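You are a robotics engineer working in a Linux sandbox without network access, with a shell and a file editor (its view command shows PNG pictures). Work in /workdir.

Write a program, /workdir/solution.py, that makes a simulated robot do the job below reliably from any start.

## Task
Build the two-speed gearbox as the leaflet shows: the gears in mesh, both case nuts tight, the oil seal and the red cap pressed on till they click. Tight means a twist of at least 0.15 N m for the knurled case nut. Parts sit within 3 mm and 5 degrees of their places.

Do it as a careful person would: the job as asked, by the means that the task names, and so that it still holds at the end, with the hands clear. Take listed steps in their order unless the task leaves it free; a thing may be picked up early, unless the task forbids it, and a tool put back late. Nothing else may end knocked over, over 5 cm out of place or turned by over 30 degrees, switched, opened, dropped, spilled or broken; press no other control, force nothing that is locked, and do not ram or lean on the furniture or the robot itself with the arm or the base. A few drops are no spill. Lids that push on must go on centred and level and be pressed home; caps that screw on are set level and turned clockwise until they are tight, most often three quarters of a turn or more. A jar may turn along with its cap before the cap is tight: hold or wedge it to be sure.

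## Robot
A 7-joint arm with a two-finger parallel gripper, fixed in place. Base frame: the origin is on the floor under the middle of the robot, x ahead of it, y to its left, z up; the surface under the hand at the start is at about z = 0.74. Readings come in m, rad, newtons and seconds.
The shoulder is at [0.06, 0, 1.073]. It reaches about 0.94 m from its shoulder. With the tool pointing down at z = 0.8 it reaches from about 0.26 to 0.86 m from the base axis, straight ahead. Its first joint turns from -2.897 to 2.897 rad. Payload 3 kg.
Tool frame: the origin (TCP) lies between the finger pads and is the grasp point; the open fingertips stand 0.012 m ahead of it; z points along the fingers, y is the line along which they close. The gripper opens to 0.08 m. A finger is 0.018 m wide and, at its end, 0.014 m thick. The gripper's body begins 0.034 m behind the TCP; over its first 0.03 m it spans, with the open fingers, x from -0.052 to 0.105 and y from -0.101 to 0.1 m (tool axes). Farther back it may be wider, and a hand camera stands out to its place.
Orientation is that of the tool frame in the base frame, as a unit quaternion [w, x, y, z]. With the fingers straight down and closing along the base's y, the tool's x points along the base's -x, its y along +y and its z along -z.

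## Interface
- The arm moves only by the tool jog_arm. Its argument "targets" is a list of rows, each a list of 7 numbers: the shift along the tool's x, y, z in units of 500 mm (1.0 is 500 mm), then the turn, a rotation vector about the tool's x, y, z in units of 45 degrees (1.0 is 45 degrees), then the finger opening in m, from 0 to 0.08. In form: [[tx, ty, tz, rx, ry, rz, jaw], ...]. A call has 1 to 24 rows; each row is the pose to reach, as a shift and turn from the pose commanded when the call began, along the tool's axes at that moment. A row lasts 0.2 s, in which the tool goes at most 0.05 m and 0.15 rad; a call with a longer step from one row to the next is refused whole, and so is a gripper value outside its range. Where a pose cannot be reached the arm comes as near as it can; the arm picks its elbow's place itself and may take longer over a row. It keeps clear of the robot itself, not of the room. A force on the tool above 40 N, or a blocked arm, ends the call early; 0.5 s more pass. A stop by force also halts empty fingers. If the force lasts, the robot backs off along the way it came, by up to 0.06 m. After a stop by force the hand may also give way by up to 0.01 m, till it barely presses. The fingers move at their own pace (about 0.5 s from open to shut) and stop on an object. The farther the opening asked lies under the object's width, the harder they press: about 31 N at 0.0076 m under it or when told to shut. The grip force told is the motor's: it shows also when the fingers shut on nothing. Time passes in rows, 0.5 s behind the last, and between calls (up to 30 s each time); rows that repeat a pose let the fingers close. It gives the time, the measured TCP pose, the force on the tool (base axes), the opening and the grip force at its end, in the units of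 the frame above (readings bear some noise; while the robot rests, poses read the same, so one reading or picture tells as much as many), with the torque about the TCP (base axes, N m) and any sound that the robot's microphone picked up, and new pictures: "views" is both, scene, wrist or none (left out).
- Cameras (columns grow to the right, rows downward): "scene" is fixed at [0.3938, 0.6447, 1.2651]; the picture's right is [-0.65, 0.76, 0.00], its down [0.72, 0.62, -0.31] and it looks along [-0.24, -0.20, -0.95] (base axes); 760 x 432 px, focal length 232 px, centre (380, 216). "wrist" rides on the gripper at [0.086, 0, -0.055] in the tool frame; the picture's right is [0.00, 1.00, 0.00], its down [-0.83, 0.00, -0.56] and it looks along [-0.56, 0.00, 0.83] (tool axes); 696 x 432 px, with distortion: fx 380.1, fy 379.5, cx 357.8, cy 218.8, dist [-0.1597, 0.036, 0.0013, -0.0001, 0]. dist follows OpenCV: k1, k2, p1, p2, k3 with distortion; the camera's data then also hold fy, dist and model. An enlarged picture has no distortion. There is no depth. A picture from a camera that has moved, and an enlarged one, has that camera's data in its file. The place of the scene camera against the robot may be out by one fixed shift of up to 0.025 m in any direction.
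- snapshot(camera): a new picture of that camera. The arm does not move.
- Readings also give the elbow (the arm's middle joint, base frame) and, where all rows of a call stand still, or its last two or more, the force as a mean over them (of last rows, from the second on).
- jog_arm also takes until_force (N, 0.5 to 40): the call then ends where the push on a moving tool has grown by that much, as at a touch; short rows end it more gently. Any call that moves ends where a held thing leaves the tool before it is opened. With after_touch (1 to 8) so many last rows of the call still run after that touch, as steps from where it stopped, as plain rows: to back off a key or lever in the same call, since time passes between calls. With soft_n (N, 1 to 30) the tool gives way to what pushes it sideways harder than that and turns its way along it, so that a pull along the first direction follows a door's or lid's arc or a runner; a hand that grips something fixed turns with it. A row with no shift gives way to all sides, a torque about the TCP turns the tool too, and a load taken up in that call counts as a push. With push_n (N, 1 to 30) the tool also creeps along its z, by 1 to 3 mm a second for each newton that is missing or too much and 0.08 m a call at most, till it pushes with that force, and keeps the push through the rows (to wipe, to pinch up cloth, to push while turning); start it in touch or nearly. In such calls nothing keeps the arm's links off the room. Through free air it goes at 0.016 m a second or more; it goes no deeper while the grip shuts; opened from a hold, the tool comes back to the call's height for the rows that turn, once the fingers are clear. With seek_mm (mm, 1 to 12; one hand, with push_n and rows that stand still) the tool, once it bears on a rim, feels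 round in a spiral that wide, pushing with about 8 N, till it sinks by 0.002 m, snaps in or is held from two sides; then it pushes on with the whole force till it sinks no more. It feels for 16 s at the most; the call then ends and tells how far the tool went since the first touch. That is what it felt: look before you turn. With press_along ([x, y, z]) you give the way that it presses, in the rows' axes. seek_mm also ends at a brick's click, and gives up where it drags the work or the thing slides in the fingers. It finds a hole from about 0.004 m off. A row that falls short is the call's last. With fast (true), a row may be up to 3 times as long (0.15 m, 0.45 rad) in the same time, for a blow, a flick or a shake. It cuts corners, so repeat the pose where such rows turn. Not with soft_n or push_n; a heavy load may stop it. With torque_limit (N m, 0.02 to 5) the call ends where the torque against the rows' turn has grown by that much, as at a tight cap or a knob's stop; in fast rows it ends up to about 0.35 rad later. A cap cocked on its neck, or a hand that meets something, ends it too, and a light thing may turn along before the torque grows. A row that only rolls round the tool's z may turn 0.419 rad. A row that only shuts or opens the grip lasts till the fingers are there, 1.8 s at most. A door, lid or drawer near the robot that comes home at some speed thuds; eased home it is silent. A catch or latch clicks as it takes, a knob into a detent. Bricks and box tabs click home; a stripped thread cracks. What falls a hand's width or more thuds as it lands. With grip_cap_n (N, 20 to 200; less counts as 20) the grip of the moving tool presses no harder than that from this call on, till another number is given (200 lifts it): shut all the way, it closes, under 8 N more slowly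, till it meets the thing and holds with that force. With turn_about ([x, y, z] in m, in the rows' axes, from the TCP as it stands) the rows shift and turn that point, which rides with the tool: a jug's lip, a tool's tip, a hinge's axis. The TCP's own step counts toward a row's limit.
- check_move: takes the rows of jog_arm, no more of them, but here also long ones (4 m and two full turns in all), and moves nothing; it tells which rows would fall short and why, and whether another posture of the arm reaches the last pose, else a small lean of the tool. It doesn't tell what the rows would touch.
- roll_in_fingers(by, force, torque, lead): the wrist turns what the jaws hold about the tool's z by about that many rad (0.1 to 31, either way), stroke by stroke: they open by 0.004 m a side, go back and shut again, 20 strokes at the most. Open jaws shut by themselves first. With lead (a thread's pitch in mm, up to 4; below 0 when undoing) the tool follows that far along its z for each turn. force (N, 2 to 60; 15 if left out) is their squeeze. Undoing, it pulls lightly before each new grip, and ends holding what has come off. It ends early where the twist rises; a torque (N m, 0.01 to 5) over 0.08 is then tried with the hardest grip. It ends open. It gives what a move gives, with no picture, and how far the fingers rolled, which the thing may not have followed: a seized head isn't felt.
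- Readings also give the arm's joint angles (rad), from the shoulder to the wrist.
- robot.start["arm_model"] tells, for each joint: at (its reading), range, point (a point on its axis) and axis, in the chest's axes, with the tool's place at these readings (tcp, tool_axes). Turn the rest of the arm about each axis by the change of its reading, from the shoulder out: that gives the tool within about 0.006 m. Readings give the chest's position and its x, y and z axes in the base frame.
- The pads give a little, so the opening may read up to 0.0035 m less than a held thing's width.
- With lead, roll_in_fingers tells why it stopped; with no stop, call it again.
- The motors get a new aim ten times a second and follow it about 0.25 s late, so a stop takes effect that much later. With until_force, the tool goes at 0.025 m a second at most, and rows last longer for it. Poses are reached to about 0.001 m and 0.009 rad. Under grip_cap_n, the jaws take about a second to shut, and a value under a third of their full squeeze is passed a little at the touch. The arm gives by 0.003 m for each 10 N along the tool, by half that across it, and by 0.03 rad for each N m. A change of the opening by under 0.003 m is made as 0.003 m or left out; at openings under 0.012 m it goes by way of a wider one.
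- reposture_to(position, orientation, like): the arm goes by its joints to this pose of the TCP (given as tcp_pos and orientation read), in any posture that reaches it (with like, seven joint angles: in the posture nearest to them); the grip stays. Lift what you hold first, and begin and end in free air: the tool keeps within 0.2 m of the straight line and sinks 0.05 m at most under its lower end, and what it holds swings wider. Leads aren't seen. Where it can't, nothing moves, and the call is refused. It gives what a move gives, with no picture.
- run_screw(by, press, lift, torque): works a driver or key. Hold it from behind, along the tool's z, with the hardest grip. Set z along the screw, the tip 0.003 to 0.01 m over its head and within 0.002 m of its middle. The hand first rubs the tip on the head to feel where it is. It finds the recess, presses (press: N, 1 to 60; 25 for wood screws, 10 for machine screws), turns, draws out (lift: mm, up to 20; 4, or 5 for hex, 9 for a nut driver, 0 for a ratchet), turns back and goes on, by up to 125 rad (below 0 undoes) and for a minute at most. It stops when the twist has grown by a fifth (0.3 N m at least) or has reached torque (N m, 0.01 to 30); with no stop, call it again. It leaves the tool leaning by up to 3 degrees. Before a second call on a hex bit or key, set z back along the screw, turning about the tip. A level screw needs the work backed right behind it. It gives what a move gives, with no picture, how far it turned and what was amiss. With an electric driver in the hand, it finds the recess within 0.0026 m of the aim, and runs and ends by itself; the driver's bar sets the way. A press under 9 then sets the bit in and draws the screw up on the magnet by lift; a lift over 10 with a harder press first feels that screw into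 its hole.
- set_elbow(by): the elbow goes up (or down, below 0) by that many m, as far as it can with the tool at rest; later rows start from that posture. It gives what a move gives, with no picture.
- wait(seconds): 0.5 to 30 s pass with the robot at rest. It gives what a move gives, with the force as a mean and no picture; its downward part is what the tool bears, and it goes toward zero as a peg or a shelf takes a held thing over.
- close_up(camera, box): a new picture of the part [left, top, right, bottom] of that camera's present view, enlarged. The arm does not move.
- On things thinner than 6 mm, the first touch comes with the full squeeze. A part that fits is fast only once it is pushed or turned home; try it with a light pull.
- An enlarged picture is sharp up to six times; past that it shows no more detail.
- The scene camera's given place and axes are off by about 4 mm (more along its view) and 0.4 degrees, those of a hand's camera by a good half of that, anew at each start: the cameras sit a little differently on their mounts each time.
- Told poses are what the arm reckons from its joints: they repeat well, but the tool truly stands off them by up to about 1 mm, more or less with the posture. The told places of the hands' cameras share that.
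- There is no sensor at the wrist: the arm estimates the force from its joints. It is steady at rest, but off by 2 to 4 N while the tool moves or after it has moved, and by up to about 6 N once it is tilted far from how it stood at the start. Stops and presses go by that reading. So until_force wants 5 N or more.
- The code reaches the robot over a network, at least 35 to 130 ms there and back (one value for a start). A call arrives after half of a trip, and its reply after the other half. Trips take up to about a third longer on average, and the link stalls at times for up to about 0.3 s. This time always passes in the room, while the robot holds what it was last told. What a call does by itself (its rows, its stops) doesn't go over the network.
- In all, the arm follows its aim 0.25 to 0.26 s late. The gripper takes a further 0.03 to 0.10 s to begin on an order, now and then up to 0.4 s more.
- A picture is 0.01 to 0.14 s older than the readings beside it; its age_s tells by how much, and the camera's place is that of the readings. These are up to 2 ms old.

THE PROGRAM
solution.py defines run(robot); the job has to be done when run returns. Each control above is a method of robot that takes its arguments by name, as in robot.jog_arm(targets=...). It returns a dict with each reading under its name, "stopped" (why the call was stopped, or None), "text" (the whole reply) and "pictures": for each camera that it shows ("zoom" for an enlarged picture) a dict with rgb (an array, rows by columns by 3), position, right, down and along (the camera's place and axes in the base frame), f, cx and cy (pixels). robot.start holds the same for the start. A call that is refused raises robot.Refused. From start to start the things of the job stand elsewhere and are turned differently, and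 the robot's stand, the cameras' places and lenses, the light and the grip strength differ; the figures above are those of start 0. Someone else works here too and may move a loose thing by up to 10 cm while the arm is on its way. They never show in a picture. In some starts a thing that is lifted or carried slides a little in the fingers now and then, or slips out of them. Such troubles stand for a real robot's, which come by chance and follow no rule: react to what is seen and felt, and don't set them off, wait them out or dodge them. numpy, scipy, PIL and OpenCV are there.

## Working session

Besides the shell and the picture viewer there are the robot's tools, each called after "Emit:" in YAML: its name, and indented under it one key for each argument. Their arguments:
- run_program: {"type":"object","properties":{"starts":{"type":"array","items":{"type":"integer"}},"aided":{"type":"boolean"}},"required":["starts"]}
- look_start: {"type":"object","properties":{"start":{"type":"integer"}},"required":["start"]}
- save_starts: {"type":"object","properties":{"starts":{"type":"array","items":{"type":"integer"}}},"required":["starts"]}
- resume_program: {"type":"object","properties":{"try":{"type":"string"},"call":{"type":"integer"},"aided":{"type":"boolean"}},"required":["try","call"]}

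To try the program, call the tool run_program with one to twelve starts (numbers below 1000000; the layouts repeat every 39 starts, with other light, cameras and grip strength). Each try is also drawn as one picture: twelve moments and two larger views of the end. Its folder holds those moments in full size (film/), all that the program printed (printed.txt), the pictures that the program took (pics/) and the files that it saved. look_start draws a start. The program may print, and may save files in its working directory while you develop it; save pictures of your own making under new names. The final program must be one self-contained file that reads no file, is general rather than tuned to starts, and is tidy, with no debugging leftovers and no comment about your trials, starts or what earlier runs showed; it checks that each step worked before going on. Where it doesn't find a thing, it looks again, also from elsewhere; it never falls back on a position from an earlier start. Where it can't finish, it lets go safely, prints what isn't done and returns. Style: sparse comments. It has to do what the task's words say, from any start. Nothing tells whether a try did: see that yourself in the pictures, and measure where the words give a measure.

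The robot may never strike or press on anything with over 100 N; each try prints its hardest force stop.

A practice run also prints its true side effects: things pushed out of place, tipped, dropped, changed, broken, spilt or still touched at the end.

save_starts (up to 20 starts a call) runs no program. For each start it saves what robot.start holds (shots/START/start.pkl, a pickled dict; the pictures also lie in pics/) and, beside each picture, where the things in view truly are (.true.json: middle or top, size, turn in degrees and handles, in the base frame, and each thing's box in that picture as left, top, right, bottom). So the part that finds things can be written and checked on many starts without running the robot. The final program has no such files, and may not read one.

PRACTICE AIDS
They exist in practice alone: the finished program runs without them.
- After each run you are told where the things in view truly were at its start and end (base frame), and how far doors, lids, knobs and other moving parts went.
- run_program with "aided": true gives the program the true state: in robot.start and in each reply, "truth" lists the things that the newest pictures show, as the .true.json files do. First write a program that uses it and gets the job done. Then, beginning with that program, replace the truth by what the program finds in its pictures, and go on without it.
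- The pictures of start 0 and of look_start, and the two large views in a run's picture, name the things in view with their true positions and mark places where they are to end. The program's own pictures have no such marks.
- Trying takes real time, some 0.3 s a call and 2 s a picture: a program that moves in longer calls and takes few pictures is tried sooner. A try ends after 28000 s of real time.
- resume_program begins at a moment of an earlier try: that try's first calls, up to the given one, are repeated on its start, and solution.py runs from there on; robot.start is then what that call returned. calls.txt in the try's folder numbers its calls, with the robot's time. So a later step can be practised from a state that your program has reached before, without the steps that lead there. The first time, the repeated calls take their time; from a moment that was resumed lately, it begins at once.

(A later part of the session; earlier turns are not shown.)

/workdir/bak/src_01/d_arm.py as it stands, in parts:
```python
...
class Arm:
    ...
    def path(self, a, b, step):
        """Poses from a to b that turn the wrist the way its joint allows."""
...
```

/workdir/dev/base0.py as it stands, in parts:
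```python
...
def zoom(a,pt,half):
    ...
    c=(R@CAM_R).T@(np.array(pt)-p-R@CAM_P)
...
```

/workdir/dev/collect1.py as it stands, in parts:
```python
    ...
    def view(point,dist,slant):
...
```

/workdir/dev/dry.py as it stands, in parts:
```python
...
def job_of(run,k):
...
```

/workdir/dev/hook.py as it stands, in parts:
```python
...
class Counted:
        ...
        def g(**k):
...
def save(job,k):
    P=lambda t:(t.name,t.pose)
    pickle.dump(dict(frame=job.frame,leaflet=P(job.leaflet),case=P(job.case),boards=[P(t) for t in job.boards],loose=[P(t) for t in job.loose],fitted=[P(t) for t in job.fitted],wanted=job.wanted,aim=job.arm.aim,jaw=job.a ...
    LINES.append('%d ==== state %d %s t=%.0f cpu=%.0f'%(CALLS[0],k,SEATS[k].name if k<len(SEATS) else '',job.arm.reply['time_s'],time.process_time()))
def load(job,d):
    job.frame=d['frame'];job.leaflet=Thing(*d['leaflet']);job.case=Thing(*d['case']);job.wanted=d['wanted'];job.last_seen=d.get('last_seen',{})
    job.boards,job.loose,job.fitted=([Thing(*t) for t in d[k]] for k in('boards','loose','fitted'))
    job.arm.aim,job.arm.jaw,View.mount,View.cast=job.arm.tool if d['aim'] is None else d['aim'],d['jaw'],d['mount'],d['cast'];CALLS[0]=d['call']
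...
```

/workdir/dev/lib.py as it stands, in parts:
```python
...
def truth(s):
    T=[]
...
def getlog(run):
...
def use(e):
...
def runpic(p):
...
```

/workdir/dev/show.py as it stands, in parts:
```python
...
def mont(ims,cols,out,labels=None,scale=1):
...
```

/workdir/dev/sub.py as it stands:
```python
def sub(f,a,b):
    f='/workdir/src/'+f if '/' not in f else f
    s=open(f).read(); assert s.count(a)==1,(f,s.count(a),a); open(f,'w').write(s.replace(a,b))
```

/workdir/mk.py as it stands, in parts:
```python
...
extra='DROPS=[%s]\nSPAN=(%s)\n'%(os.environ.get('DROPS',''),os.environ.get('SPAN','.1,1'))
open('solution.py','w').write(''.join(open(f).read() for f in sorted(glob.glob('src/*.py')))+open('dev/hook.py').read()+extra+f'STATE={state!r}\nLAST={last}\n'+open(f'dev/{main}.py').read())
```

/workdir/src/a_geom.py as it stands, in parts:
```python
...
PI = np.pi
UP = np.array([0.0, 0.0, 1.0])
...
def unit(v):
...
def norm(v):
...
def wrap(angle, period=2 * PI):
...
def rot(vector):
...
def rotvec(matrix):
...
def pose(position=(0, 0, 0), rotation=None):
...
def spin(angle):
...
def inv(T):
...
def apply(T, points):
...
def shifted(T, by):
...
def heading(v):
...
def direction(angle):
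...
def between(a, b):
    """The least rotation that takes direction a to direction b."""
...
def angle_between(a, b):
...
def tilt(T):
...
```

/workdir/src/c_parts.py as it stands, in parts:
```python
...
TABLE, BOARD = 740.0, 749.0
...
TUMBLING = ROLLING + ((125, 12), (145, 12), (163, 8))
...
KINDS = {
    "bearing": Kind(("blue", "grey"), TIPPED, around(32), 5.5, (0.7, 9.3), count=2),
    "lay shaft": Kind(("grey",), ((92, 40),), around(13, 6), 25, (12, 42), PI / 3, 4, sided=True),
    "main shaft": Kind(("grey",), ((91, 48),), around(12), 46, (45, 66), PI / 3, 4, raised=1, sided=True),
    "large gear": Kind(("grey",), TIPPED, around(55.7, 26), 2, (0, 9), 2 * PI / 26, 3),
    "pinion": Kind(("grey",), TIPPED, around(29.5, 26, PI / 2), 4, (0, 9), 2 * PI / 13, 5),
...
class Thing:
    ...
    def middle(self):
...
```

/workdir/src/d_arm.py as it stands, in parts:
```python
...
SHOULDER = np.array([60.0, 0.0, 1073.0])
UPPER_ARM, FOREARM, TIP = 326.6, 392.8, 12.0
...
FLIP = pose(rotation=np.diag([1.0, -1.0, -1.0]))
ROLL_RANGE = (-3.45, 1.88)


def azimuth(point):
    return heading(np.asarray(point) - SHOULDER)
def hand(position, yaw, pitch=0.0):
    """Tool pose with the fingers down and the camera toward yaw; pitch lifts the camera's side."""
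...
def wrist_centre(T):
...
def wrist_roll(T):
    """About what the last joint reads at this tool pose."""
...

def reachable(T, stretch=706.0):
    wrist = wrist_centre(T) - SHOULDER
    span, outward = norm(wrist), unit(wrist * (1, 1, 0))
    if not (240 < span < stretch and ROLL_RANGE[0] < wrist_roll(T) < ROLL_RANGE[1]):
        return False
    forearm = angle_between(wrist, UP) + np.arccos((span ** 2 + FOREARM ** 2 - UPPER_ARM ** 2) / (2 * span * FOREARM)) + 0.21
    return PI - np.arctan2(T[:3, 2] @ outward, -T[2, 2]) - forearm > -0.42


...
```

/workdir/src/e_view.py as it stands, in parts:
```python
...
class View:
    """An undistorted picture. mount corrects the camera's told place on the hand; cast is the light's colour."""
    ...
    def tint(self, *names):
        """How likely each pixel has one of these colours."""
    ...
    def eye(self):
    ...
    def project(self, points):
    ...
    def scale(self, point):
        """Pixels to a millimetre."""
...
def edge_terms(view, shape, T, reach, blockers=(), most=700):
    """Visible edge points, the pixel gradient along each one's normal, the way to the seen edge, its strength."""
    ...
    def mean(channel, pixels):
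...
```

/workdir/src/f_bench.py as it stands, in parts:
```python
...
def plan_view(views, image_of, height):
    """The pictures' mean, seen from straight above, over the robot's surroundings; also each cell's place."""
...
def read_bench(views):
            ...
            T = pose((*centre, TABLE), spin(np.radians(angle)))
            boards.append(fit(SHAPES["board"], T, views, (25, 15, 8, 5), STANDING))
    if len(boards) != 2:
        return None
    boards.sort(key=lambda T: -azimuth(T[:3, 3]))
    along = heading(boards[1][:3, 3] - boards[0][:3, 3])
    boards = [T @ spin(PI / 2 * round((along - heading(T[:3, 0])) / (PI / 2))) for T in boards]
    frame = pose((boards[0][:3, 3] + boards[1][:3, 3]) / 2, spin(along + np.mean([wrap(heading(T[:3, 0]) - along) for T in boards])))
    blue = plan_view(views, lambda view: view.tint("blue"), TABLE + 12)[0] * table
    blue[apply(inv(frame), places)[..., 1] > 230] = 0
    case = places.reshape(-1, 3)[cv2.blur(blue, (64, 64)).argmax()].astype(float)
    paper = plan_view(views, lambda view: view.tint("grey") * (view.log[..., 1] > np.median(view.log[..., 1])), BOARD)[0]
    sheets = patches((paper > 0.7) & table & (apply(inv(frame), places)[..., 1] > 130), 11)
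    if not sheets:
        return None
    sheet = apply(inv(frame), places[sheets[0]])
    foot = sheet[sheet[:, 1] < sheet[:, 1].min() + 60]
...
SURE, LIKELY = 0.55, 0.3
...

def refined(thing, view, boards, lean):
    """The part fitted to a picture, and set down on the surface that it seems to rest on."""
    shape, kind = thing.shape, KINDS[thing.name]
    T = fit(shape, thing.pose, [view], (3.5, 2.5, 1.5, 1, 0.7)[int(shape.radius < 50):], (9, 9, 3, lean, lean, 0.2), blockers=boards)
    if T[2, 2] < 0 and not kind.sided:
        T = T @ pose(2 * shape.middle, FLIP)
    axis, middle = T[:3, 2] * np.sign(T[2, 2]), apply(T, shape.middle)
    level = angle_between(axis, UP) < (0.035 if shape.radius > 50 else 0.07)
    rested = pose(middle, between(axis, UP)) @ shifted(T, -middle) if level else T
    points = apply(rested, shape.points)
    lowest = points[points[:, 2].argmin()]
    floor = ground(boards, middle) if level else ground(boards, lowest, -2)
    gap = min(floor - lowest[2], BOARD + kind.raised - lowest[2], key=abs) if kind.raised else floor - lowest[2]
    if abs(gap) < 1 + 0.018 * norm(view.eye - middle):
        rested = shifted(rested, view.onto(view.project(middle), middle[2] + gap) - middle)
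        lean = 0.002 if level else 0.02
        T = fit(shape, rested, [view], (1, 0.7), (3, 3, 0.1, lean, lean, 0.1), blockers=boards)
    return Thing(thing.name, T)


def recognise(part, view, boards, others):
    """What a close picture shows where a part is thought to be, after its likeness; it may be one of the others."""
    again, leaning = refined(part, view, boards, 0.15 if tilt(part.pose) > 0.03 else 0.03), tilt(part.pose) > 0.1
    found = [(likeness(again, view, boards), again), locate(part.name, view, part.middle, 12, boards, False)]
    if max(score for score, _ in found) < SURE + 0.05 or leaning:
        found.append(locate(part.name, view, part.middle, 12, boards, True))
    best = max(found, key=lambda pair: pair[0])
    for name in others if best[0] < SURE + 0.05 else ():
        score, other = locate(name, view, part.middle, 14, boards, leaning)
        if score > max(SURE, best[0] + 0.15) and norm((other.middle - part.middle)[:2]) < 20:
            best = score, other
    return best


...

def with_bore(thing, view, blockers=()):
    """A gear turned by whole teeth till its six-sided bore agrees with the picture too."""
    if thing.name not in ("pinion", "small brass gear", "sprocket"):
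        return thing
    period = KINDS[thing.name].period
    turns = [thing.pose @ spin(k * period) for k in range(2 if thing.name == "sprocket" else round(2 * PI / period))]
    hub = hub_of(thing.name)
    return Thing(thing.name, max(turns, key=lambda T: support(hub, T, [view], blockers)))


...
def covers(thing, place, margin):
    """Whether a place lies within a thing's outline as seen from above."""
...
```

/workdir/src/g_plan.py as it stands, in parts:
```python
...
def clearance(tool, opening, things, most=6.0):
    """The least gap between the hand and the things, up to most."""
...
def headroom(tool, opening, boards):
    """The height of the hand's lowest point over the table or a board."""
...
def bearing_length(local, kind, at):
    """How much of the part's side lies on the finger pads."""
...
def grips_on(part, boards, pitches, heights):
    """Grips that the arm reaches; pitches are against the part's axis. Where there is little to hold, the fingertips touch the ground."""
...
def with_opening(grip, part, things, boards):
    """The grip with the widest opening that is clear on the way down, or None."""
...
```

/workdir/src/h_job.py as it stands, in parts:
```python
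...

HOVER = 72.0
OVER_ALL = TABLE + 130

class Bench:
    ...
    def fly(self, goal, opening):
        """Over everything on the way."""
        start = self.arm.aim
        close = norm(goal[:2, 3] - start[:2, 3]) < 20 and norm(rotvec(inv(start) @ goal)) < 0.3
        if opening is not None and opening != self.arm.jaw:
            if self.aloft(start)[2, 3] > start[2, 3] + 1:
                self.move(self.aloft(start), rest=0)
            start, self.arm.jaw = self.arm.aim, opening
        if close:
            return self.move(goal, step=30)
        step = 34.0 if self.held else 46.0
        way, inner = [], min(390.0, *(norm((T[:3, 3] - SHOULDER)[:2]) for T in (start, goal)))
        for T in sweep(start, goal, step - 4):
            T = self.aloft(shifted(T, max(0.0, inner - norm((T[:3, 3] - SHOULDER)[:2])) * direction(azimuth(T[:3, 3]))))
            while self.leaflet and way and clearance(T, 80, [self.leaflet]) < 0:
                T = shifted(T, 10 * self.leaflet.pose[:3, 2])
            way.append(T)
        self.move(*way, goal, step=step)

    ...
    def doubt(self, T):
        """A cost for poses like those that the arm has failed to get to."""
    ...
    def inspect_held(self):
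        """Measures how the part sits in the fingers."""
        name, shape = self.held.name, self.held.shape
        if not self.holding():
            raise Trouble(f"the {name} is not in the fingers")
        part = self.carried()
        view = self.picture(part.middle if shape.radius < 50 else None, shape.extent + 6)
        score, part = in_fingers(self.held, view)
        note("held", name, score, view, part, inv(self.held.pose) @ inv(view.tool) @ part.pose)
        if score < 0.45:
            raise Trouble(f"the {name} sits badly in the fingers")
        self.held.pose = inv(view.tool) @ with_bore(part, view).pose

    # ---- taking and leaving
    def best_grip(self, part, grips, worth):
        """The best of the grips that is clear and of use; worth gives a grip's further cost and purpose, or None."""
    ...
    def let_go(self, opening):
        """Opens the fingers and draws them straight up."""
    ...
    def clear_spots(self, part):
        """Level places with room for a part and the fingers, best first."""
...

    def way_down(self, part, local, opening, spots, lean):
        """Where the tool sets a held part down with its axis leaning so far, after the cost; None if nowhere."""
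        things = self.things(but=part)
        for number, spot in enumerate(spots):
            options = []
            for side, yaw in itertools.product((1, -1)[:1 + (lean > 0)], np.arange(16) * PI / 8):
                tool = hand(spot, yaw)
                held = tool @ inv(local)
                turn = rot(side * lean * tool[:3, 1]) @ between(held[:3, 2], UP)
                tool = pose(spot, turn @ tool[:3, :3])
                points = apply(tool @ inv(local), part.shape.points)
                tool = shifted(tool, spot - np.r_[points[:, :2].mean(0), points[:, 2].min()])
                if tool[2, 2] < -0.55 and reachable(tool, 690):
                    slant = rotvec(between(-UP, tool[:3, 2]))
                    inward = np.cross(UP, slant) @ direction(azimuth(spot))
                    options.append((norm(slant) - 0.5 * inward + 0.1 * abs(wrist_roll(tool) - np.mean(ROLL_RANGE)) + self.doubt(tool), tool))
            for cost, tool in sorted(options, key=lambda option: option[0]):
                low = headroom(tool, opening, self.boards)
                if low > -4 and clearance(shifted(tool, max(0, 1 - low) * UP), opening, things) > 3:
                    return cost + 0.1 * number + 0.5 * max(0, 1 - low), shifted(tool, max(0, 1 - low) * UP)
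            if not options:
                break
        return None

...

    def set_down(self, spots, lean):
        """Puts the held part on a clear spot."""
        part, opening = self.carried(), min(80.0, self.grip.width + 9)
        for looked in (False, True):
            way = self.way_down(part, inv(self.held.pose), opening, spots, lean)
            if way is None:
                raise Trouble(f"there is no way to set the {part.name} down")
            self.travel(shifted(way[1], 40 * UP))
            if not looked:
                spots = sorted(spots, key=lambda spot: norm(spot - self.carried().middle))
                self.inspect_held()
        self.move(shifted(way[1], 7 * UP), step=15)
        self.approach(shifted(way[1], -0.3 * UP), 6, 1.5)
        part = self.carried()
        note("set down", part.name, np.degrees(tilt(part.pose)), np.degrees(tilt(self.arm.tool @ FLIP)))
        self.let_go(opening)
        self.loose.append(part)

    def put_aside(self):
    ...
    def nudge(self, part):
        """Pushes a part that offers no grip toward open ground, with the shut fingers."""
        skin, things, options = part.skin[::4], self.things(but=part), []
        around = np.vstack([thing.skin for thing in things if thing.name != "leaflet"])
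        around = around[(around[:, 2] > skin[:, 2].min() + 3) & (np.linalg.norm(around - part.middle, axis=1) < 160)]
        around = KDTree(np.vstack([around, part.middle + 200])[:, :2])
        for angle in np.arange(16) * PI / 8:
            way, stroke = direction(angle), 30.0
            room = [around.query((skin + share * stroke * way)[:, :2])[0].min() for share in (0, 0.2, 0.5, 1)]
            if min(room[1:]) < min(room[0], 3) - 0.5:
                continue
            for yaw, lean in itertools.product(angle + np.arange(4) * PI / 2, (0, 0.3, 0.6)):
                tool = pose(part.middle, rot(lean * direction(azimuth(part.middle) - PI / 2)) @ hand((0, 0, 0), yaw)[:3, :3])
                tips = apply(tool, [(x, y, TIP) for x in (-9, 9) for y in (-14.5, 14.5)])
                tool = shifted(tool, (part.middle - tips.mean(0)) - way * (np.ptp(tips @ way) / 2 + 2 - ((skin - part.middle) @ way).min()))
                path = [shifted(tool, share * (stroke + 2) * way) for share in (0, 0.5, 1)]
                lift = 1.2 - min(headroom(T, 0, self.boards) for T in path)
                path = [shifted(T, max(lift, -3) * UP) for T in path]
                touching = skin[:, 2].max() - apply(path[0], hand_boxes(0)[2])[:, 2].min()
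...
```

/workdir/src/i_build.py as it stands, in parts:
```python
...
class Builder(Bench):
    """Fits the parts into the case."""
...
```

View /workdir/v/m1.png

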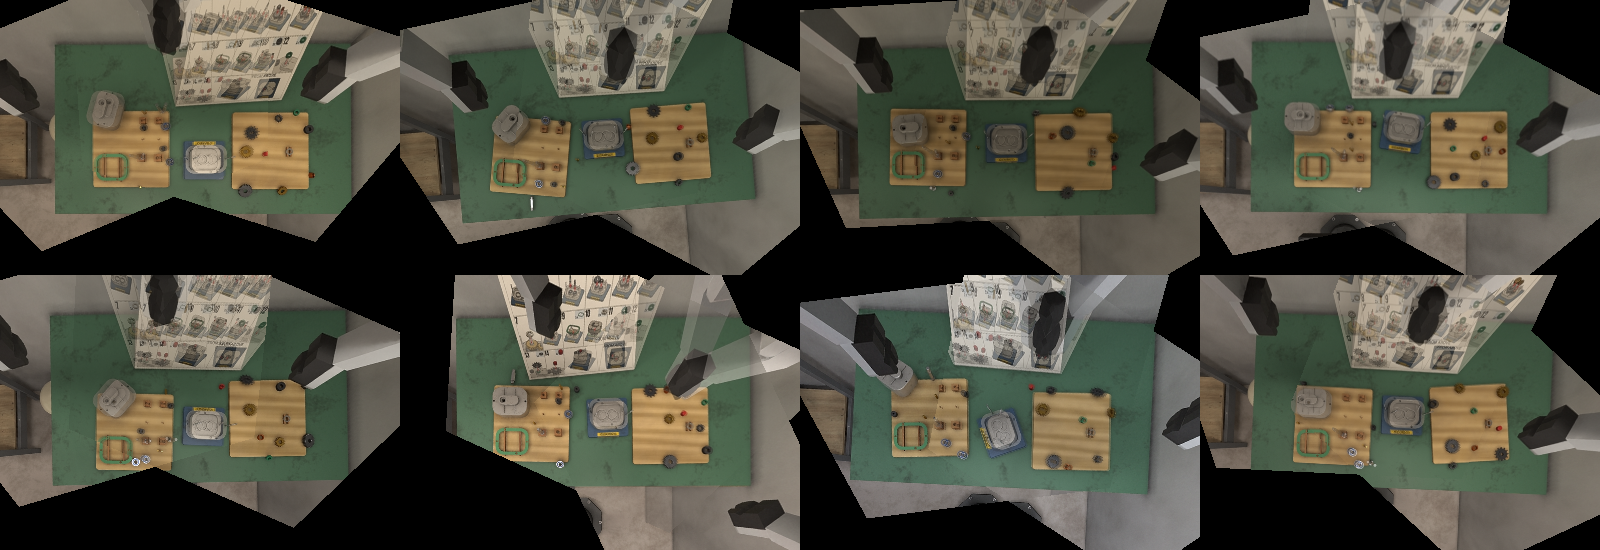

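```bash
cd /workdir; cat > dev/t_lying.py <<'E'
exec(open('/workdir/dev/dry.py').read())
for run,k,idx in [('035_start17',2,14),('035_start28',2,12),('035_start9',16,101),('035_start18',12,78),('035_start18',12,84)]:
    job=job_of(run,k);e=getlog(run)[idx];part=min((p for p in job.loose if p.name==e['name']),key=lambda p:norm(p.middle-e['pose'][:3,3]));part.pose=e['pose']
    kind=KINDS[part.name];low,high=kind.span
    grips=list(grips_on(part,job.boards,np.radians(np.arange(-180,180,7.5)),np.linspace(low+1,high-1,5)))
    things=job.things(but=part);ok=[g for g in (with_opening(g,part,things,job.boards) for g in grips) if g]
    spots=job.clear_spots(part)
    f=lambda g:(int(round(np.degrees(angle_between(-g.local[:3,2],UP)))),int(np.sign(g.local[2,0])),round(g.local[2,3]))
    print(run,part.name,part.middle.round(),'axis vs radial %.0f'%np.degrees(wrap(heading(part.pose[:3,2])-azimuth(part.middle))),len(grips),len(ok),len(spots))
    print('  grips(angle to axis, cam up, height)',sorted(set(map(f,grips)))[:8]);print('  ok',sorted(set(map(f,ok)))[:8])
    for lean in(0,.2,.4): print('  lean',lean,sorted({f(g) for g in sorted(ok,key=f)[:10] if job.way_down(part,g.local,g.opening,spots[:4],lean)}))
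E
time python3 dev/t_lying.py
```

```text
035_start17 lay shaft [157. 370. 749.] axis vs radial 144 0 0 10
  grips(angle to axis, cam up, height) []
  ok []
  lean 0 []
  lean 0.2 []
  lean 0.4 []
035_start28 lay shaft [705.  56. 748.] axis vs radial -11 0 0 10
  grips(angle to axis, cam up, height) []
  ok []
  lean 0 []
  lean 0.2 []
  lean 0.4 []
035_start9 nut [101. 661. 751.] axis vs radial -83 123 24 10
  grips(angle to axis, cam up, height) [(38, -1, 5), (38, -1, 7), (38, -1, 8), (38, -1, 10), (38, -1, 12), (45, -1, 5), (45, -1, 7), (45, -1, 8)]
  ok [(105, -1, 5), (105, -1, 7), (105, -1, 8), (105, -1, 10), (112, -1, 5), (112, -1, 7), (112, -1, 8), (112, -1, 10)]
  lean 0 []
  lean 0.2 []
  lean 0.4 []
035_start18 dowel [629. -69. 744.] axis vs radial -172 66 37 10
  grips(angle to axis, cam up, height) [(60, -1, 2), (60, -1, 6), (60, -1, 11), (60, -1, 16), (60, 1, 2), (60, 1, 6), (60, 1, 11), (60, 1, 16)]
  ok [(60, -1, 2), (60, -1, 6), (60, -1, 11), (60, 1, 2), (60, 1, 6), (60, 1, 11), (68, -1, 2), (68, -1, 6)]
  lean 0 []
  lean 0.2 [(60, 1, 11)]
  lean 0.4 [(60, -1, 6), (60, -1, 11), (60, 1, 6), (60, 1, 11)]
035_start18 dowel [ 618. -154.  744.] axis vs radial 173 100 69 10
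  grips(angle to axis, cam up, height) [(60, -1, 2), (60, -1, 6), (60, -1, 11), (60, -1, 16), (60, 1, 2), (60, 1, 6), (60, 1, 11), (60, 1, 16)]
  ok [(60, -1, 2), (60, -1, 6), (60, -1, 11), (60, 1, 6), (60, 1, 11), (68, -1, 2), (68, -1, 6), (68, -1, 11)]
  lean 0 []
  lean 0.2 [(60, 1, 11)]
  lean 0.4 [(60, -1, 6), (60, -1, 11), (60, 1, 6), (60, 1, 11), (68, -1, 16), (68, -1, 20)]
real	0m5.003s
user	0m4.945s
sys	0m0.260s
```

```bash
cd /workdir; cat dev/see.py; sed -n '1,58p' src/c_parts.py | grep -n -i "nut\|cap\|seal\|dowel\|shaft"; python3 dev/see.py 035_start2 92,93,100,113,114,115 260 6
```

```text
exec(open('/workdir/dev/lib.py').read())
# see.py run idx,idx|what [size] [cols] [nodraw]
L=getlog(sys.argv[1]);sel=sys.argv[2];size=int(sys.argv[3]) if len(sys.argv)>3 else 300;cols=int(sys.argv[4]) if len(sys.argv)>4 else 5
idx=[int(x) for x in sel.split(',')] if sel[0].isdigit() else [i for i,e in enumerate(L) if e['what'] in sel.split(',')]
ims=[]
for i in idx:
    e=L[i];v=use(e);sh=SHAPES[e['name']]
    k=size/(2*(sh.extent+5)*v.scale(apply(e['pose'],sh.middle)))
    ims.append(draw(v,[(sh,e['pose'])] if len(sys.argv)<6 else [],k,(apply(e['pose'],sh.middle),sh.extent+5,size)))
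mont(ims,cols,'/workdir/v/m1.png',[f"{i} {L[i]['what']} {L[i]['text'][:22]}" for i in idx])
6:STUDS, DOWEL_HOLES = ((58, 0), (-58, 0)), ((18, -46), (-28, 46))
8:SHAFT_FOOT = [Piece(CIRCLE, turned(0, 9, 6, 1)), Piece(CIRCLE, turned(9, 11, 9, 0.4, 0.4)),
34:                   *[Piece(CIRCLE, turned(34, 44, 4.15, 0, -0.8), at, hole=True) for at in DOWEL_HOLES],
39:    "lay shaft": Shape(SHAFT_FOOT + [Piece(CIRCLE, turned(43, 57, 6, 0, 1.4), drawn=[1, 2])], 1.0),
40:    "main shaft": Shape(SHAFT_FOOT + [Piece(CIRCLE, turned(43, 66.9, 6, 0, 0.6), drawn=[1, 2]),
51:    "dowel": Shape([Piece(CIRCLE, turned(0, 22, 4, 0.8, 0.8))], 0.7),
53:                     *[bore(0, 1.5, 3.6, 0, at=at) for at in STUDS], *[bore(0, 1.5, 4.5, 0, at=at) for at in DOWEL_HOLES]], 1.5),
55:    "nut": Shape([Piece(CIRCLE, turned(0, 4.3, 6.5)), Piece(CIRCLE, turned(4.3, 12.8, 10.95, 0, 0.5)), bore(0, 12.8, 3.35, 0.4)], 1.0),
56:    "seal": Shape(ring(10.95, 8, 0.7, 6.25, 0.35), 1.0),
```

View /workdir/v/m1.png

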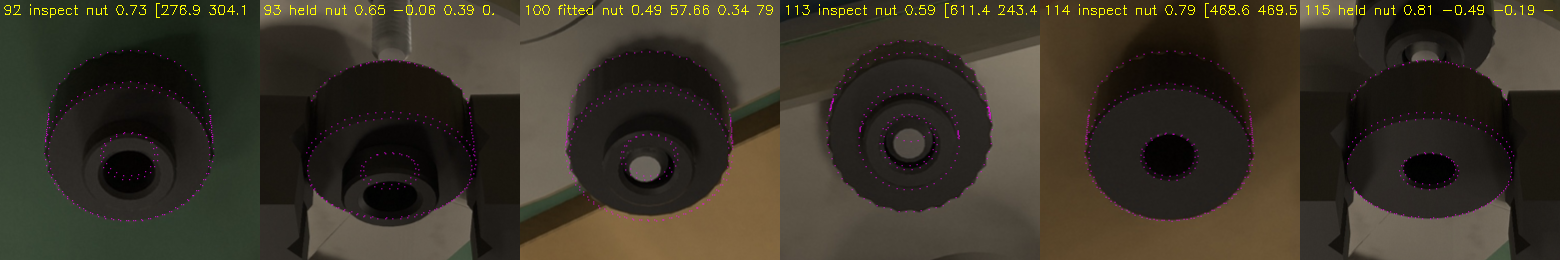

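```bash
cd /workdir; sed -n '113,185p' src/e_view.py; grep -n '"cap"' src/c_parts.py | head -1; grep -n "def between" -A8 src/a_geom.py; grep -n "def pose" -A8 src/a_geom.py; sed -n '/def find(self/,/note("inspect"/p' src/h_job.py | tail -16
```

```text
        a, b, c = edge[:, :-2], edge[:, 1:-1], edge[:, 2:]
        strength = b * b / (b * b + 0.025 ** 2) * ((b >= a) & (b > c))
        best = np.arange(len(n)), np.argmax(strength * np.exp(-2 * (ways[1:-1] / reach) ** 2), 1)
        finer = np.clip(0.5 * (a - c)[best] / np.minimum((a - 2 * b + c)[best], -1e-9), -0.5, 0.5)
        return n, ways[1:-1][best[1]] + step * finer, strength[best]


def in_sight(view, points, blockers):
    shown = view.shows(points)
    for other in blockers:
        shown[shown] = ~other.shape.hides(apply(inv(other.pose), points[shown]), apply(inv(other.pose), view.eye))
    return shown


def edge_terms(view, shape, T, reach, blockers=(), most=700):
    """Visible edge points, the pixel gradient along each one's normal, the way to the seen edge, its strength."""
    points, tangents = shape.edges(apply(inv(T), view.eye), most)
    points, tangents = apply(T, points), tangents @ T[:3, :3].T
    shown = in_sight(view, points, blockers)
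    points, tangents = points[shown], tangents[shown]
    if len(points) < 8:
        return np.zeros((0, 3)), np.zeros((0, 3)), np.zeros(0), np.zeros(0)
    n, ways, strength = view.match(points, tangents, max(2.0, reach * view.scale(points.mean(0))))
    p = apply(inv(view.camera), points)
    gradient = np.c_[n, -np.sum(n * p[:, :2], 1) / p[:, 2]] * (view.f / p[:, 2:])
    return points, gradient @ view.camera[:3, :3].T, ways, strength


def robust_step(rows, ways, weights, cuts, prior, pull):
    step = np.zeros(rows.shape[1])
    for _ in range(6):
        w = weights / (1 + ((ways - rows @ step) / cuts) ** 2)
        step = np.linalg.solve(rows.T @ (rows * w[:, None]) + prior, rows.T @ (w * ways) + prior @ pull)
    return step


def nudged(T, step, about):
    return pose(about + step[:3], rot(step[3:6])) @ shifted(T, -about)


def fit(shape, T, views, reaches, slack=(30, 30, 30, 1, 1, 1), axes=np.eye(3), blockers=(), pivot=None):
    """Draws a shape's edges onto those seen; slack tells how far it may be off T, along and about axes through the pivot."""
    start, frame, pivot = T, np.kron(np.eye(2), axes[:3, :3]), shape.middle if pivot is None else pivot
    prior = frame @ np.diag(1 / np.square(slack)) @ frame.T
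    for reach in reaches:
        middle, stack = apply(T, pivot), []
        for view in views:
            points, gradient, ways, strength = edge_terms(view, shape, T, reach, blockers)
            cut = np.full(len(ways), max(0.6, reach * view.scale(middle) / 4))
            stack.append((np.c_[gradient, np.cross(points - middle, gradient)], ways, strength * 60 / (len(ways) + 30) / cut ** 2, cut))
        pull = np.r_[apply(start, pivot) - middle, rotvec(start @ inv(T))]
        T = nudged(T, robust_step(*map(np.concatenate, zip(*stack)), prior, pull), middle)
    return T


def support(shape, T, views, blockers=(), reach=0.9):
    """The share of a shape's edges that the views bear out."""
    shares = []
    for view in views:
        ways, strength = edge_terms(view, shape, T, reach, blockers)[2:]
        shares += list(strength * np.exp(-(ways / max(1.2, 0.45 * reach * view.scale(T[:3, 3]))) ** 2))
    return float(np.sum(shares) / (len(shares) + 8))


def calibrate(shape, T, views):
    """Finds the camera's true place on the hand together with the pose of a thing that stands on the table."""
    slack = np.r_[30, 30, 0.3, 0.002, 0.002, 1, 3, 3, 5, 0.006, 0.006, 0.006, np.full(3 * len(views), 0.3)]
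    total, terms = np.zeros(len(slack)), []
    for view in views:
        own = search(view, shape, ("grey", "blue"), [T @ spin(turn) for turn in (0, -0.02, 0.02)], 12)[0]
        own = fit(shape, own, [view], (4, 3, 2, 1.5, 1, 0.8, 0.6), (9, 9, 9, 0.02, 0.02, 0.1))
        points, gradient, ways, strength = edge_terms(view, shape, own, 0.6, most=2500)
        terms.append((apply(inv(own), points), apply(inv(view.camera), points), gradient @ view.camera[:3, :3], ways, strength))
59:    "cap": Shape([Piece(CIRCLE, turned(0, 8.2, 8.7, 0.35)), Piece(CIRCLE, turned(8.2, 12.5, 9, 0, 1.6)), bore(-1, 8.2, 4.2, 0)], 1.0),
72:def between(a, b):
73-    """The least rotation that takes direction a to direction b."""
74-    axis = np.cross(unit(a), unit(b))
75-    return rot(unit(axis) * np.arctan2(norm(axis), unit(a) @ unit(b)))
76-
77-
78-def angle_between(a, b):
79-    return float(np.arccos(np.clip(unit(a) @ unit(b), -1, 1)))
80-
40:def pose(position=(0, 0, 0), rotation=None):
41-    T = np.eye(4)
42-    T[:3, 3] = position
43-    if rotation is not None:
44-        T[:3, :3] = rotation[:3, :3]
45-    return T
46-
47-
48-def spin(angle):
            elif name not in self.missing():
                break
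        known = [part for part in self.loose if part.name == name]
        if not known:
            raise Trouble(f"the {name} is not to be found")
        return min(known, key=lambda part: tilt(part.pose) + (0.1 + self.daring) * self.chance.random())

    def inspect(self, part):
        """Measures a loose part from close by; a part that isn't there is forgotten."""
        view = self.picture(part.middle, part.shape.extent + 16)
        if covers(self.case, part.middle, 0):
            best = Thing(part.name, fit(part.shape, part.pose, [view], (2, 1.5, 1, 0.7), (1.5, 1.5, 1, 0.05, 0.05, 0.1), blockers=self.gearbox()))
            score = presence(best, [view], self.gearbox()) - 0.1
        else:
            score, best = recognise(part, view, self.boards, look_alikes(part.name, self.wanted))
        note("inspect", best.name, score, view, best)
```

```bash
cd /workdir; python3 - <<'E'
exec(open('dev/sub.py').read())
sub('f_bench.py','''def with_bore(''','''def end_for_end(thing):
    """A part's pose, turned over within the stretch that the fingers bear on."""
    return thing.pose @ pose((0, 0, sum(KINDS[thing.name].span)), FLIP)


def wrong_end(thing, view):
    """How much better a picture bears out a nut or cap turned over, by the edges in which the two differ."""
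    if KINDS[thing.name].leans is not TUMBLING:
        return -1.0
    seen = [edge_terms(view, thing.shape, T, 0.7) for T in (thing.pose, end_for_end(thing))]
    pixels, scores = [view.project(points) / view.scale(thing.middle) for points, *_ in seen], []
    for own, other, (_, _, ways, strength) in zip(pixels, pixels[::-1], seen):
        telling = KDTree(other).query(own)[0] > 0.9 if len(other) else np.zeros(len(own), bool)
        scores.append(np.sum((strength * np.exp(-(ways / view.scale(thing.middle) / 0.4) ** 2))[telling]) / (telling.sum() + 8))
    return scores[1] - scores[0]


def with_bore(''')
E
cat > dev/t_side.py <<'E'
exec(open('/workdir/dev/lib.py').read())
import os
for run in sorted(os.listdir('runs')):
    if run<'027' or not os.path.exists(f'runs/{run}/log.pkl'): continue
    L=getlog(run);out=[]
    for i,e in enumerate(L):
        if e['name'] in('nut','cap') and e['what'] in('inspect','held'):
            v=use(e);out.append('%d%s%s:%.2f'%(i,e['what'][0],e['name'][0],wrong_end(Thing(e['name'],e['pose']),v)));v.log=None
    if out: print(run,' '.join(out[:14]))
E
python3 dev/t_side.py
```

```text
027_start6 0in:-0.42 1hn:-0.47 4in:-0.37 5hn:-0.53 17ic:-0.42 18hc:-0.47
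030_start8 97in:-0.51 98hn:-0.49 99in:-0.51 100in:-0.53 101hn:-0.60
032_start1 93in:-0.44 94hn:-0.57 106in:-0.53 107hn:-0.61 156ic:-0.43 157hc:-0.43
032_start8 94in:-0.51 95hn:-0.43 96in:-0.59 97in:-0.53 98hn:-0.63 108in:0.05 109in:-0.47 110in:-0.48 111in:0.11 112in:-0.59 113in:-0.46 114hn:-0.45 115in:-0.57 116hn:-0.62
033_start1 7in:-0.49
034_start1 7in:-0.57 8hn:-0.57
034_start3 5in:-0.42 6hn:-0.59
035_start2 92in:0.21 93hn:0.09 113in:-0.26 114in:-0.56 115hn:-0.70 117in:-0.57 118in:-0.51 119hn:-0.67 121hn:-0.68 123hn:-0.60 124in:-0.51 125hn:-0.59 127hn:-0.59 129hn:-0.57
035_start9 92in:-0.43 93hn:-0.62 101in:-0.46 102in:-0.50 103in:-0.46 104in:-0.43 105in:-0.43 106in:-0.45 107in:-0.44 108in:-0.40 109in:-0.44 110in:-0.46 111in:-0.46 112in:-0.48
```

```bash
cd /workdir; python3 - <<'E'
exec(open('dev/sub.py').read())
# room
sub('d_arm.py','''def reachable(T, stretch=706.0):
    wrist = wrist_centre(T) - SHOULDER
    span, outward = norm(wrist), unit(wrist * (1, 1, 0))
    if not (240 < span < stretch and ROLL_RANGE[0] < wrist_roll(T) < ROLL_RANGE[1]):
        return False
''','''class Room:
    """The table's outline, once it has been seen. Walls may stand at its ends and behind it."""
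    table, half = np.eye(4), np.array([np.inf, np.inf])

    @classmethod
    def inset(cls, points):
        """How far the points keep within the table's outline."""
        return float((cls.half - np.abs(apply(inv(cls.table), points)[..., :2])).min())

    @classmethod
    def way_off(cls, T, margin):
        """The shift that keeps the hand and the wrist that far from the walls."""
        points = apply(inv(cls.table), np.vstack([apply(T, HAND_HULL), wrist_centre(T) + 75 * np.r_[np.eye(3), -np.eye(3)]]))
        right, back = np.maximum(0, points[:, :2].max(0) + margin - cls.half)
        left = max(0, margin - cls.half[0] - points[:, 0].min())
        return cls.table[:3, :3] @ (left - right, -back, 0)


def reachable(T, stretch=706.0):
    wrist = wrist_centre(T) - SHOULDER
    span, outward = norm(wrist), unit(wrist * (1, 1, 0))
    if not (240 < span < stretch and ROLL_RANGE[0] < wrist_roll(T) < ROLL_RANGE[1]):
        return False
    if wrist[2] + SHOULDER[2] < TABLE + 125 or Room.way_off(T, 5).any():
        return False
''')
sub('d_arm.py','''ROLL_RANGE = (-3.45, 1.88)
''','''ROLL_RANGE = (-3.45, 1.88)
HAND_HULL = np.array([(x * u, y * v, z) for x, y, z in ((10, 55, TIP), (19, 101, -34), (19, 101, -100), (55, 55, -100), (55, 55, -260))
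                      for u in (1, -1) for v in (1, -1)] + [(103, y, z) for y in (17, -17) for z in (-50, -100)])
''')
sub('f_bench.py','''    blue = plan_view(''','''    middle, _, angle = cv2.minAreaRect(places[table][:, :2].copy())
    outline = pose((*middle, TABLE), spin(along + wrap(np.radians(angle) - along, PI / 2)))
    half = np.abs(apply(inv(outline), places[table])[:, :2]).max(0)
    if (half - np.abs(apply(inv(outline), [T[:3, 3] for T in boards])[:, :2]) < (260, 200)).any():
        return None
    Room.table, Room.half = outline, half
    blue = plan_view(''')
sub('h_job.py','''            while self.leaflet and way and''','''            T = shifted(T, Room.way_off(T, 25) * bool(way))
            while self.leaflet and way and''')
E
cat > dev/t_first.py <<'E'
exec(open('/workdir/dev/lib.py').read())
out=[]
for s in range(39):
    class R: start=pickle.load(open(f'shots/{s}/start.pkl','rb'))
    job=Builder(R);T=truth(s);gb=[t for t in T if t['name']=='gear board']
    if not gb: out.append('%d:?'%s);continue
    G=pose(1000*np.array(gb[0]['centre']),spin(np.radians(gb[0]['yaw'])))
    green, places = plan_view([View(R.start["pictures"]["scene"])], lambda view: view.tint("table"), TABLE)
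    toward = azimuth(np.median(places[green > 0.6], 0));way=[]
    def mv(*p,**o): way.extend(p);job.arm.aim=p[-1]
    job.move=mv;gap=lambda T:345-apply(inv(G)@T,HAND_HULL)[:,0].max();g0=gap(job.arm.aim)
    H=lambda turn:hand(SHOULDER + 450 * direction(toward + turn) + 127 * UP, toward + turn + PI, 0.22)
    for turn in(.35,-.35): job.fly(H(turn),None)
    out.append('%d: %.0f %.0f %.0f'%(s,g0,min(map(gap,way)),gap(H(-.8))))
print(' | '.join(out))
E
python3 dev/t_first.py
```

```text
0:? | 1:? | 2:? | 3:? | 4:? | 5:? | 6:? | 7:? | 8:? | 9:? | 10:? | 11:? | 12:? | 13:? | 14:? | 15:? | 16:? | 17:? | 18:? | 19:? | 20:? | 21:? | 22:? | 23:? | 24:? | 25:? | 26:? | 27:? | 28:? | 29:? | 30:? | 31:? | 32:? | 33:? | 34:? | 35:? | 36:? | 37:? | 38:?
```

```bash
cd /workdir; sed -i "s/t\['name'\]=='gear board'/t['name']=='thrust washer'/; s/spin(np.radians(gb\[0\]\['yaw'\])))/spin(np.radians(45*round(gb[0]['yaw']\/45))))@pose((-70,5,0))/" dev/t_first.py; python3 dev/t_first.py
```

```text
0: 670 420 247 | 1: 467 293 132 | 2: 529 383 244 | 3: 713 482 304 | 4: 804 370 268 | 5: 909 375 206 | 6: 715 452 284 | 7: 421 421 288 | 8: 471 460 330 | 9: 359 359 279 | 10: 341 341 245 | 11: 427 411 233 | 12: 354 354 316 | 13: 483 349 212 | 14:? | 15: 684 467 366 | 16: 405 405 279 | 17: 528 369 213 | 18: 371 371 346 | 19: 897 589 409 | 20: 215 215 184 | 21: 420 420 267 | 22: 208 208 404 | 23: 365 365 236 | 24: 443 190 28 | 25: 798 306 154 | 26: 252 252 203 | 27: 701 472 293 | 28:? | 29: 425 420 279 | 30: 649 413 248 | 31: 398 398 366 | 32: 750 344 222 | 33: 323 323 232 | 34: 573 486 323 | 35: 738 520 338 | 36: 378 360 209 | 37: 733 425 267 | 38: 631 348 201
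```

```bash
cd /workdir; python3 - <<'E'
exec(open('dev/sub.py').read())
s=open('src/h_job.py').read()
a=s.index("    def way_down(");b=s.index("    def set_down(")
new='''    def can_stand_up(self, part, things):
        """Whether the hand can lean far over a lying part from the side of its top, as it must to stand it up."""
        tool = hand(part.middle, heading(-part.pose[:3, 2]), STEEPEST)
        tool = shifted(tool, -headroom(tool, 40, self.boards) * UP)
        sideways = abs(part.pose[:3, 2] @ direction(azimuth(part.middle))) < 0.4
        return sideways and abs(wrist_roll(tool) + 1.5) < 1 and reachable(tool, 690) and clearance(tool, 40, things) > 5

    def way_down(self, part, local, opening, spots, lean):
        """Where the tool sets a held part down with its axis leaning so far, after the cost; None if nowhere."""
        things = self.things(but=part)
        if local[2, 2] > 0 and not KINDS[part.name].sided:
            local = pose(2 * part.shape.middle, FLIP) @ local
        for number, spot in enumerate(spots):
            options = []
            for side, yaw in itertools.product((1, -1)[:1 + (0 < lean < PI)], np.arange(16) * PI / 8):
                tool = hand(spot, yaw)
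                turn = between((tool @ inv(local))[:3, 2], rot(side * lean * tool[:3, 1]) @ UP)
                tool = pose(spot, turn @ tool[:3, :3])
                points = apply(tool @ inv(local), part.shape.points)
                tool = shifted(tool, spot - np.r_[points[:, :2].mean(0), points[:, 2].min()])
                if tool[2, 2] < -0.55 and reachable(tool, 690):
                    slant = rotvec(between(-UP, tool[:3, 2]))
                    lengthwise = abs(np.cross(UP, slant) @ direction(azimuth(spot)))
                    options.append((norm(slant) + 0.5 * lengthwise + 0.1 * abs(wrist_roll(tool) - np.mean(ROLL_RANGE)) + self.doubt(tool), tool))
            for cost, tool in sorted(options, key=lambda option: option[0]):
                fall = max(0.0, 1 - headroom(tool, opening, self.boards))
                tool, put = shifted(tool, fall * UP), Thing(part.name, tool @ inv(local))
                if fall < min(4.0, 60 / part.shape.height) and clearance(tool, opening, things) > 3:
                    if abs(lean - PI / 2) > 0.5 or self.can_stand_up(put, things):
                        return cost + 0.1 * number + 0.5 * fall, tool
            if not options:
                break
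        return None

    def restage(self, part):
        """A grip that lets a part be set down in the open, more upright if it can be, with the spots and the lean for that."""
        kind, spots, known = KINDS[part.name], self.clear_spots(part), {}
        (low, high), slant = kind.span, tilt(part.pose)
        spare = min(0.4, np.arctan2(2 * part.shape.pieces[0].size.max() - 2, part.shape.height) / 2) * (part.shape.radius < 50)
        if slant > 2.1:
            leans = [(PI / 2, 0), (PI / 2 + 0.2, 1), (PI, 10)]
        else:
            leans = [(0.0, 0), (spare / 2, 1), (spare, 2)] + [(PI / 2, 10)] * (slant > 0.8)
        heights = np.linspace(low + 1, high - 1, 6) if slant > 0.8 else TIP + np.linspace(min(kind.tip, low + 1.5), max(kind.tip, high - 4), 3)
        if 0.8 < slant < 2.1:
            part.pose = part.pose @ spin(np.arctan2(part.pose[2, 1], part.pose[2, 0]))
        grips = list(grips_on(part, self.boards, np.radians(np.arange(-180, 180, 5)), heights))

        def worth(grip):
            key = tuple(np.round(np.r_[inv(grip.local)[::2, 2] * 30, inv(grip.local)[::2, 3]]))
            if key not in known and clearance(part.pose @ grip.local, grip.width + 3, [part]) > 0:
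                ways = ((lean, cost, self.way_down(part, grip.local, grip.opening, spots[:5], lean)) for lean, cost in leans)
                known[key] = next(((way[0] + cost, (spots, lean)) for lean, cost, way in ways if way), None)
            return known.get(key)

        for grip in grips:
            grip.cost += 1.5 * angle_between((part.pose @ grip.local)[:3, 2], -UP)
        return self.best_grip(part, grips, worth)

'''
open('src/h_job.py','w').write(s[:a]+new+s[b:])
sub('h_job.py','HOVER = 72.0\n','HOVER, STEEPEST = 72.0, 0.88\n')
sub('h_job.py','''        self.let_go(opening)
        self.loose.append(part)
''','''        self.let_go(opening)
        self.loose.append(Thing(part.name, top_up(part)))
''')
sub('f_bench.py','''    if T[2, 2] < 0 and not kind.sided:
        T = T @ pose(2 * shape.middle, FLIP)
''','''    T = top_up(Thing(thing.name, T))
''')
sub('f_bench.py','''def refined(thing''','''def top_up(thing):
    """A part's pose, turned over if it points down and its ends are alike."""
    return thing.pose if thing.pose[2, 2] >= 0 or KINDS[thing.name].sided else thing.pose @ pose(2 * thing.shape.middle, FLIP)


def refined(thing''')
sub('f_bench.py','''    for name in others if best[0] < SURE + 0.05 else ():''','''    if wrong_end(best[1], view) > 0:
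        best = best[0], refined(Thing(part.name, end_for_end(best[1])), view, boards, 0.1)
    for name in others if best[0] < SURE + 0.05 else ():''')
sub('h_job.py','''        self.held.pose = inv(view.tool) @ with_bore(part, view).pose
''','''        self.held.pose = inv(view.tool) @ (end_for_end(part) if wrong_end(part, view) > 0 else with_bore(part, view).pose)
''')
sub('h_job.py','''key=lambda part: tilt(part.pose) + (0.1''','''key=lambda part: tilt(part.pose) - 9 * covers(self.case, part.middle, 0) + (0.1''')
sub('h_job.py','''            if min(room[1:]) < min(room[0], 3) - 0.5:
''','''            if min(room[1:]) < min(room[0], 3) - 0.5 or Room.inset(part.middle + 3 * stroke * way) < min(70, Room.inset(part.middle)):
''')
s=open('dev/hook.py').read()
s=s.replace("dict(frame=job.frame,","dict(room=(Room.table,Room.half),frame=job.frame,").replace("    job.frame=d['frame'];","    Room.table,Room.half=d.get('room',(d['frame']@pose((5,85,0)),np.array([590,340.])));job.frame=d['frame'];")
open('dev/hook.py','w').write(s)
s=open('dev/dry.py').read()
s=s.replace("    job.frame=d['frame'];","    Room.table,Room.half=d.get('room',(d['frame']@pose((5,85,0)),np.array([590,340.])));job.frame=d['frame'];")
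open('dev/dry.py','w').write(s)
E
cat > dev/t_lying.py <<'E'
exec(open('/workdir/dev/dry.py').read())
def chain(job,part):
    for _ in range(5):
        t=time.time();r=job.restage(part)
        if not r: print('   none %.1fs'%(time.time()-t));return
        g,(spots,lean)=r;w=job.way_down(part,g.local,g.opening,spots,lean);T=part.pose@g.local
        f=lambda T:'%.0f%s j7 %.1f'%(np.degrees(tilt(T@FLIP)),'up' if T[2,0]>0 else 'dn',wrist_roll(T))
        print('   pick',f(T),'h %.0f len %.1f'%(g.local[2,3],bearing_length(g.local,KINDS[part.name],(0,0))),'-> lean %.2f place'%lean,f(w[1]),w[1][:3,3].round(),'%.1fs'%(time.time()-t))
        P=top_up(Thing(part.name,w[1]@inv(g.local)));a=P[:3,2];m=apply(P,part.shape.middle)
        want=UP if lean<1 else -UP if lean>3 else unit(a*(1,1,0));P=pose(m,between(a,want))@shifted(P,-m);P=shifted(P,(BOARD-apply(P,part.shape.points)[:,2].min())*UP);part.pose=P
        if lean<1: return
if __name__=='__main__':
  for run,k,idx in [('035_start17',2,14),('035_start28',2,12),('035_start9',16,101),('035_start18',12,78),('035_start18',12,84),('035_start2',15,92)]:
    job=job_of(run,k);e=getlog(run)[idx];part=min((p for p in job.loose if p.name==e['name']),key=lambda p:norm(p.middle-e['pose'][:3,3]));part.pose=e['pose']
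    if idx==92: part.pose=recognise(part,use(e),job.boards,[])[1].pose
    print(run,part.name,part.middle.round(1),'tilt %.0f'%np.degrees(tilt(part.pose)));chain(job,part)
E
time python3 dev/t_lying.py
```

```text
035_start17 lay shaft [156.9 369.9 748.8] tilt 96
   pick 6up j7 -2.5 h 24 len 17.6 -> lean 1.57 place 0up j7 -1.4 [575.  85. 763.] 3.9s
   pick 50up j7 -1.1 h 30 len 15.4 -> lean 0.00 place 40dn j7 -1.7 [575.  73. 779.] 5.7s
035_start28 lay shaft [705.   55.8 748.2] tilt 95
   none 1.2s
035_start9 nut [100.7 661.  750.9] tilt 90
   pick 20dn j7 1.5 h 10 len 8.2 -> lean 1.57 place 20dn j7 -1.6 [424. 474. 764.] 4.0s
   pick 40up j7 -1.2 h 12 len 8.2 -> lean 0.18 place 40dn j7 -1.6 [389. 468. 765.] 18.2s
035_start18 dowel [628.9 -69.5 744.1] tilt 90
   pick 0up j7 -0.1 h 2 len 10.0 -> lean 1.57 place 0dn j7 1.9 [ 401. -405.  762.] 8.5s
   pick 40dn j7 -1.5 h 5 len 7.5 -> lean 0.00 place 50up j7 -0.9 [ 420. -377.  766.] 18.7s
035_start18 dowel [ 618.2 -154.1  744.1] tilt 90
   pick 30dn j7 0.1 h 13 len 5.5 -> lean 0.07 place 56up j7 1.5 [ 399. -406.  764.] 14.2s
035_start2 nut [277.1 304.3 746.4] tilt 180
   pick 30dn j7 -2.8 h -3 len 5.8 -> lean 1.77 place 49up j7 1.4 [307. 376. 765.] 5.4s
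   pick 50up j7 -1.0 h 12 len 8.2 -> lean 0.18 place 30dn j7 -1.6 [578.  63. 765.] 18.5s
real	1m40.141s
user	1m39.902s
sys	0m0.391s
```

```bash
cd /workdir; cat > /tmp/a.py <<'E'
exec(open('/workdir/dev/dry.py').read())
job=job_of('035_start28',2);e=getlog('035_start28')[12];part=[p for p in job.loose if p.name==e['name']][0];part.pose=e['pose']
part.pose = part.pose @ spin(np.arctan2(part.pose[2, 1], part.pose[2, 0]));print(part.pose.round(2))
print([(t.name,t.middle.round()) for t in job.things(but=part) if norm(t.middle-part.middle)<250], job.leaflet.pose[:3,3])
gs=list(grips_on(part,job.boards,np.radians(np.arange(-180,180,10)),[24,35]));print(len(gs))
for g in gs[:60:2]:
    T=part.pose@g.local;print('%.0f%s'%(np.degrees(tilt(T@FLIP)),'up' if T[2,0]>0 else 'dn'),round(np.degrees(heading(T[:3,0]))),round(g.local[2,3]),[(t.name,round(clearance(T,18,[t]),1)) for t in job.things() if clearance(T,18,[t])<2],end='; ')
E
python3 /tmp/a.py; sed -n '/"leaflet":/,+2p;/"board":/,+8p' src/c_parts.py | cut -c1-200
```

```text
[[  0.09  -0.1    0.99 676.74]
 [ -0.01  -0.99  -0.1   58.64]
 [  1.    -0.    -0.1  750.96]
 [  0.     0.     0.     1.  ]]
[('holder board', array([516., -16., 753.])), ('cover', array([593.,  55., 773.])), ('nut', array([ 600., -127.,  755.])), ('dowel', array([516., -30., 760.])), ('dowel', array([ 652., -138.,  760.]))] [ 708.54 -217.62  744.36]
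29
35dn 174 23 [('cover', -1.0)]; 25dn 174 34 [('cover', -1.0)]; 15dn 174 34 [('leaflet', -1.0), ('cover', -1.0)]; 5dn 174 34 [('leaflet', -1.0)]; 5up 174 34 [('leaflet', -1.0)]; 15up 174 34 [('leaflet', -1.0)]; 25up 174 34 [('leaflet', -1.0)]; 35dn -6 23 [('leaflet', -1.0), ('lay shaft', np.float64(0.1))]; 25dn -6 34 [('leaflet', -1.0)]; 15dn -6 34 [('leaflet', -1.0)]; 5dn -6 34 [('leaflet', -1.0)]; 5up -6 34 [('leaflet', -1.0)]; 15up -6 34 [('leaflet', -1.0)]; 25up -6 34 [('cover', -1.0)]; 35up -6 34 [('cover', -1.0)];     "board": Shape([PLANK], 6.0),
    "holder board": Shape([PLANK, *[block(3, 55, 0.1, 9, 17, (x, -72)) for x in (-102, -42)],
                           *[block(14, 14, 2, 9, 19, (x, -35)) for x in (45, 108)],
                           *[block(12, 12, 2, 9, 19, (x, 110)) for x in (50, 109)],
                           *[Piece(CIRCLE, turned(9, 19, 2.6), (x, 38)) for x in (48, 109)]], 3.0),
    "gear board": Shape([PLANK, *[block(3, 17.5, 0.1, 9, 17, (x, -6)) for x in (62, 76.5)]], 3.0),
    "leaflet": Shape([block(208, 260, 0.1, -90, 0, (0, 260), drawn=[1])], 8.0),
    "leaflet": Shape([block(208, 260, 0.1, -90, 0, (0, 260), drawn=[1])], 8.0),
    "case": Shape([*CASE_BODY, Piece(Round(31.1, 19.1), turned(30, 44, 20.9, 0, -0.5), hole=True),
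    "case": Shape([*CASE_BODY, Piece(Round(31.1, 19.1), turned(30, 44, 20.9, 0, -0.5), hole=True),
                   *[Piece(CIRCLE, turned(30, 35, 20.45, 0, 0.4), at) for at in (MAIN, LAY)],
                   *[Piece(CIRCLE, turned(30, 35, 20.45, 0, 0.4), at) for at in (MAIN, LAY)],
```

```bash
cd /workdir; python3 - <<'E'
exec(open('/workdir/dev/lib.py').read())
L=getlog('035_start28');ims=[use(L[12]).rgb];import glob
p=sorted(glob.glob('runs/035_start28/pics/*zoom.png'));ims+=[runpic(p[0][:-4])['rgb']]
mont(ims,2,'v/m1.png')
E
```

```text
(no output)
```

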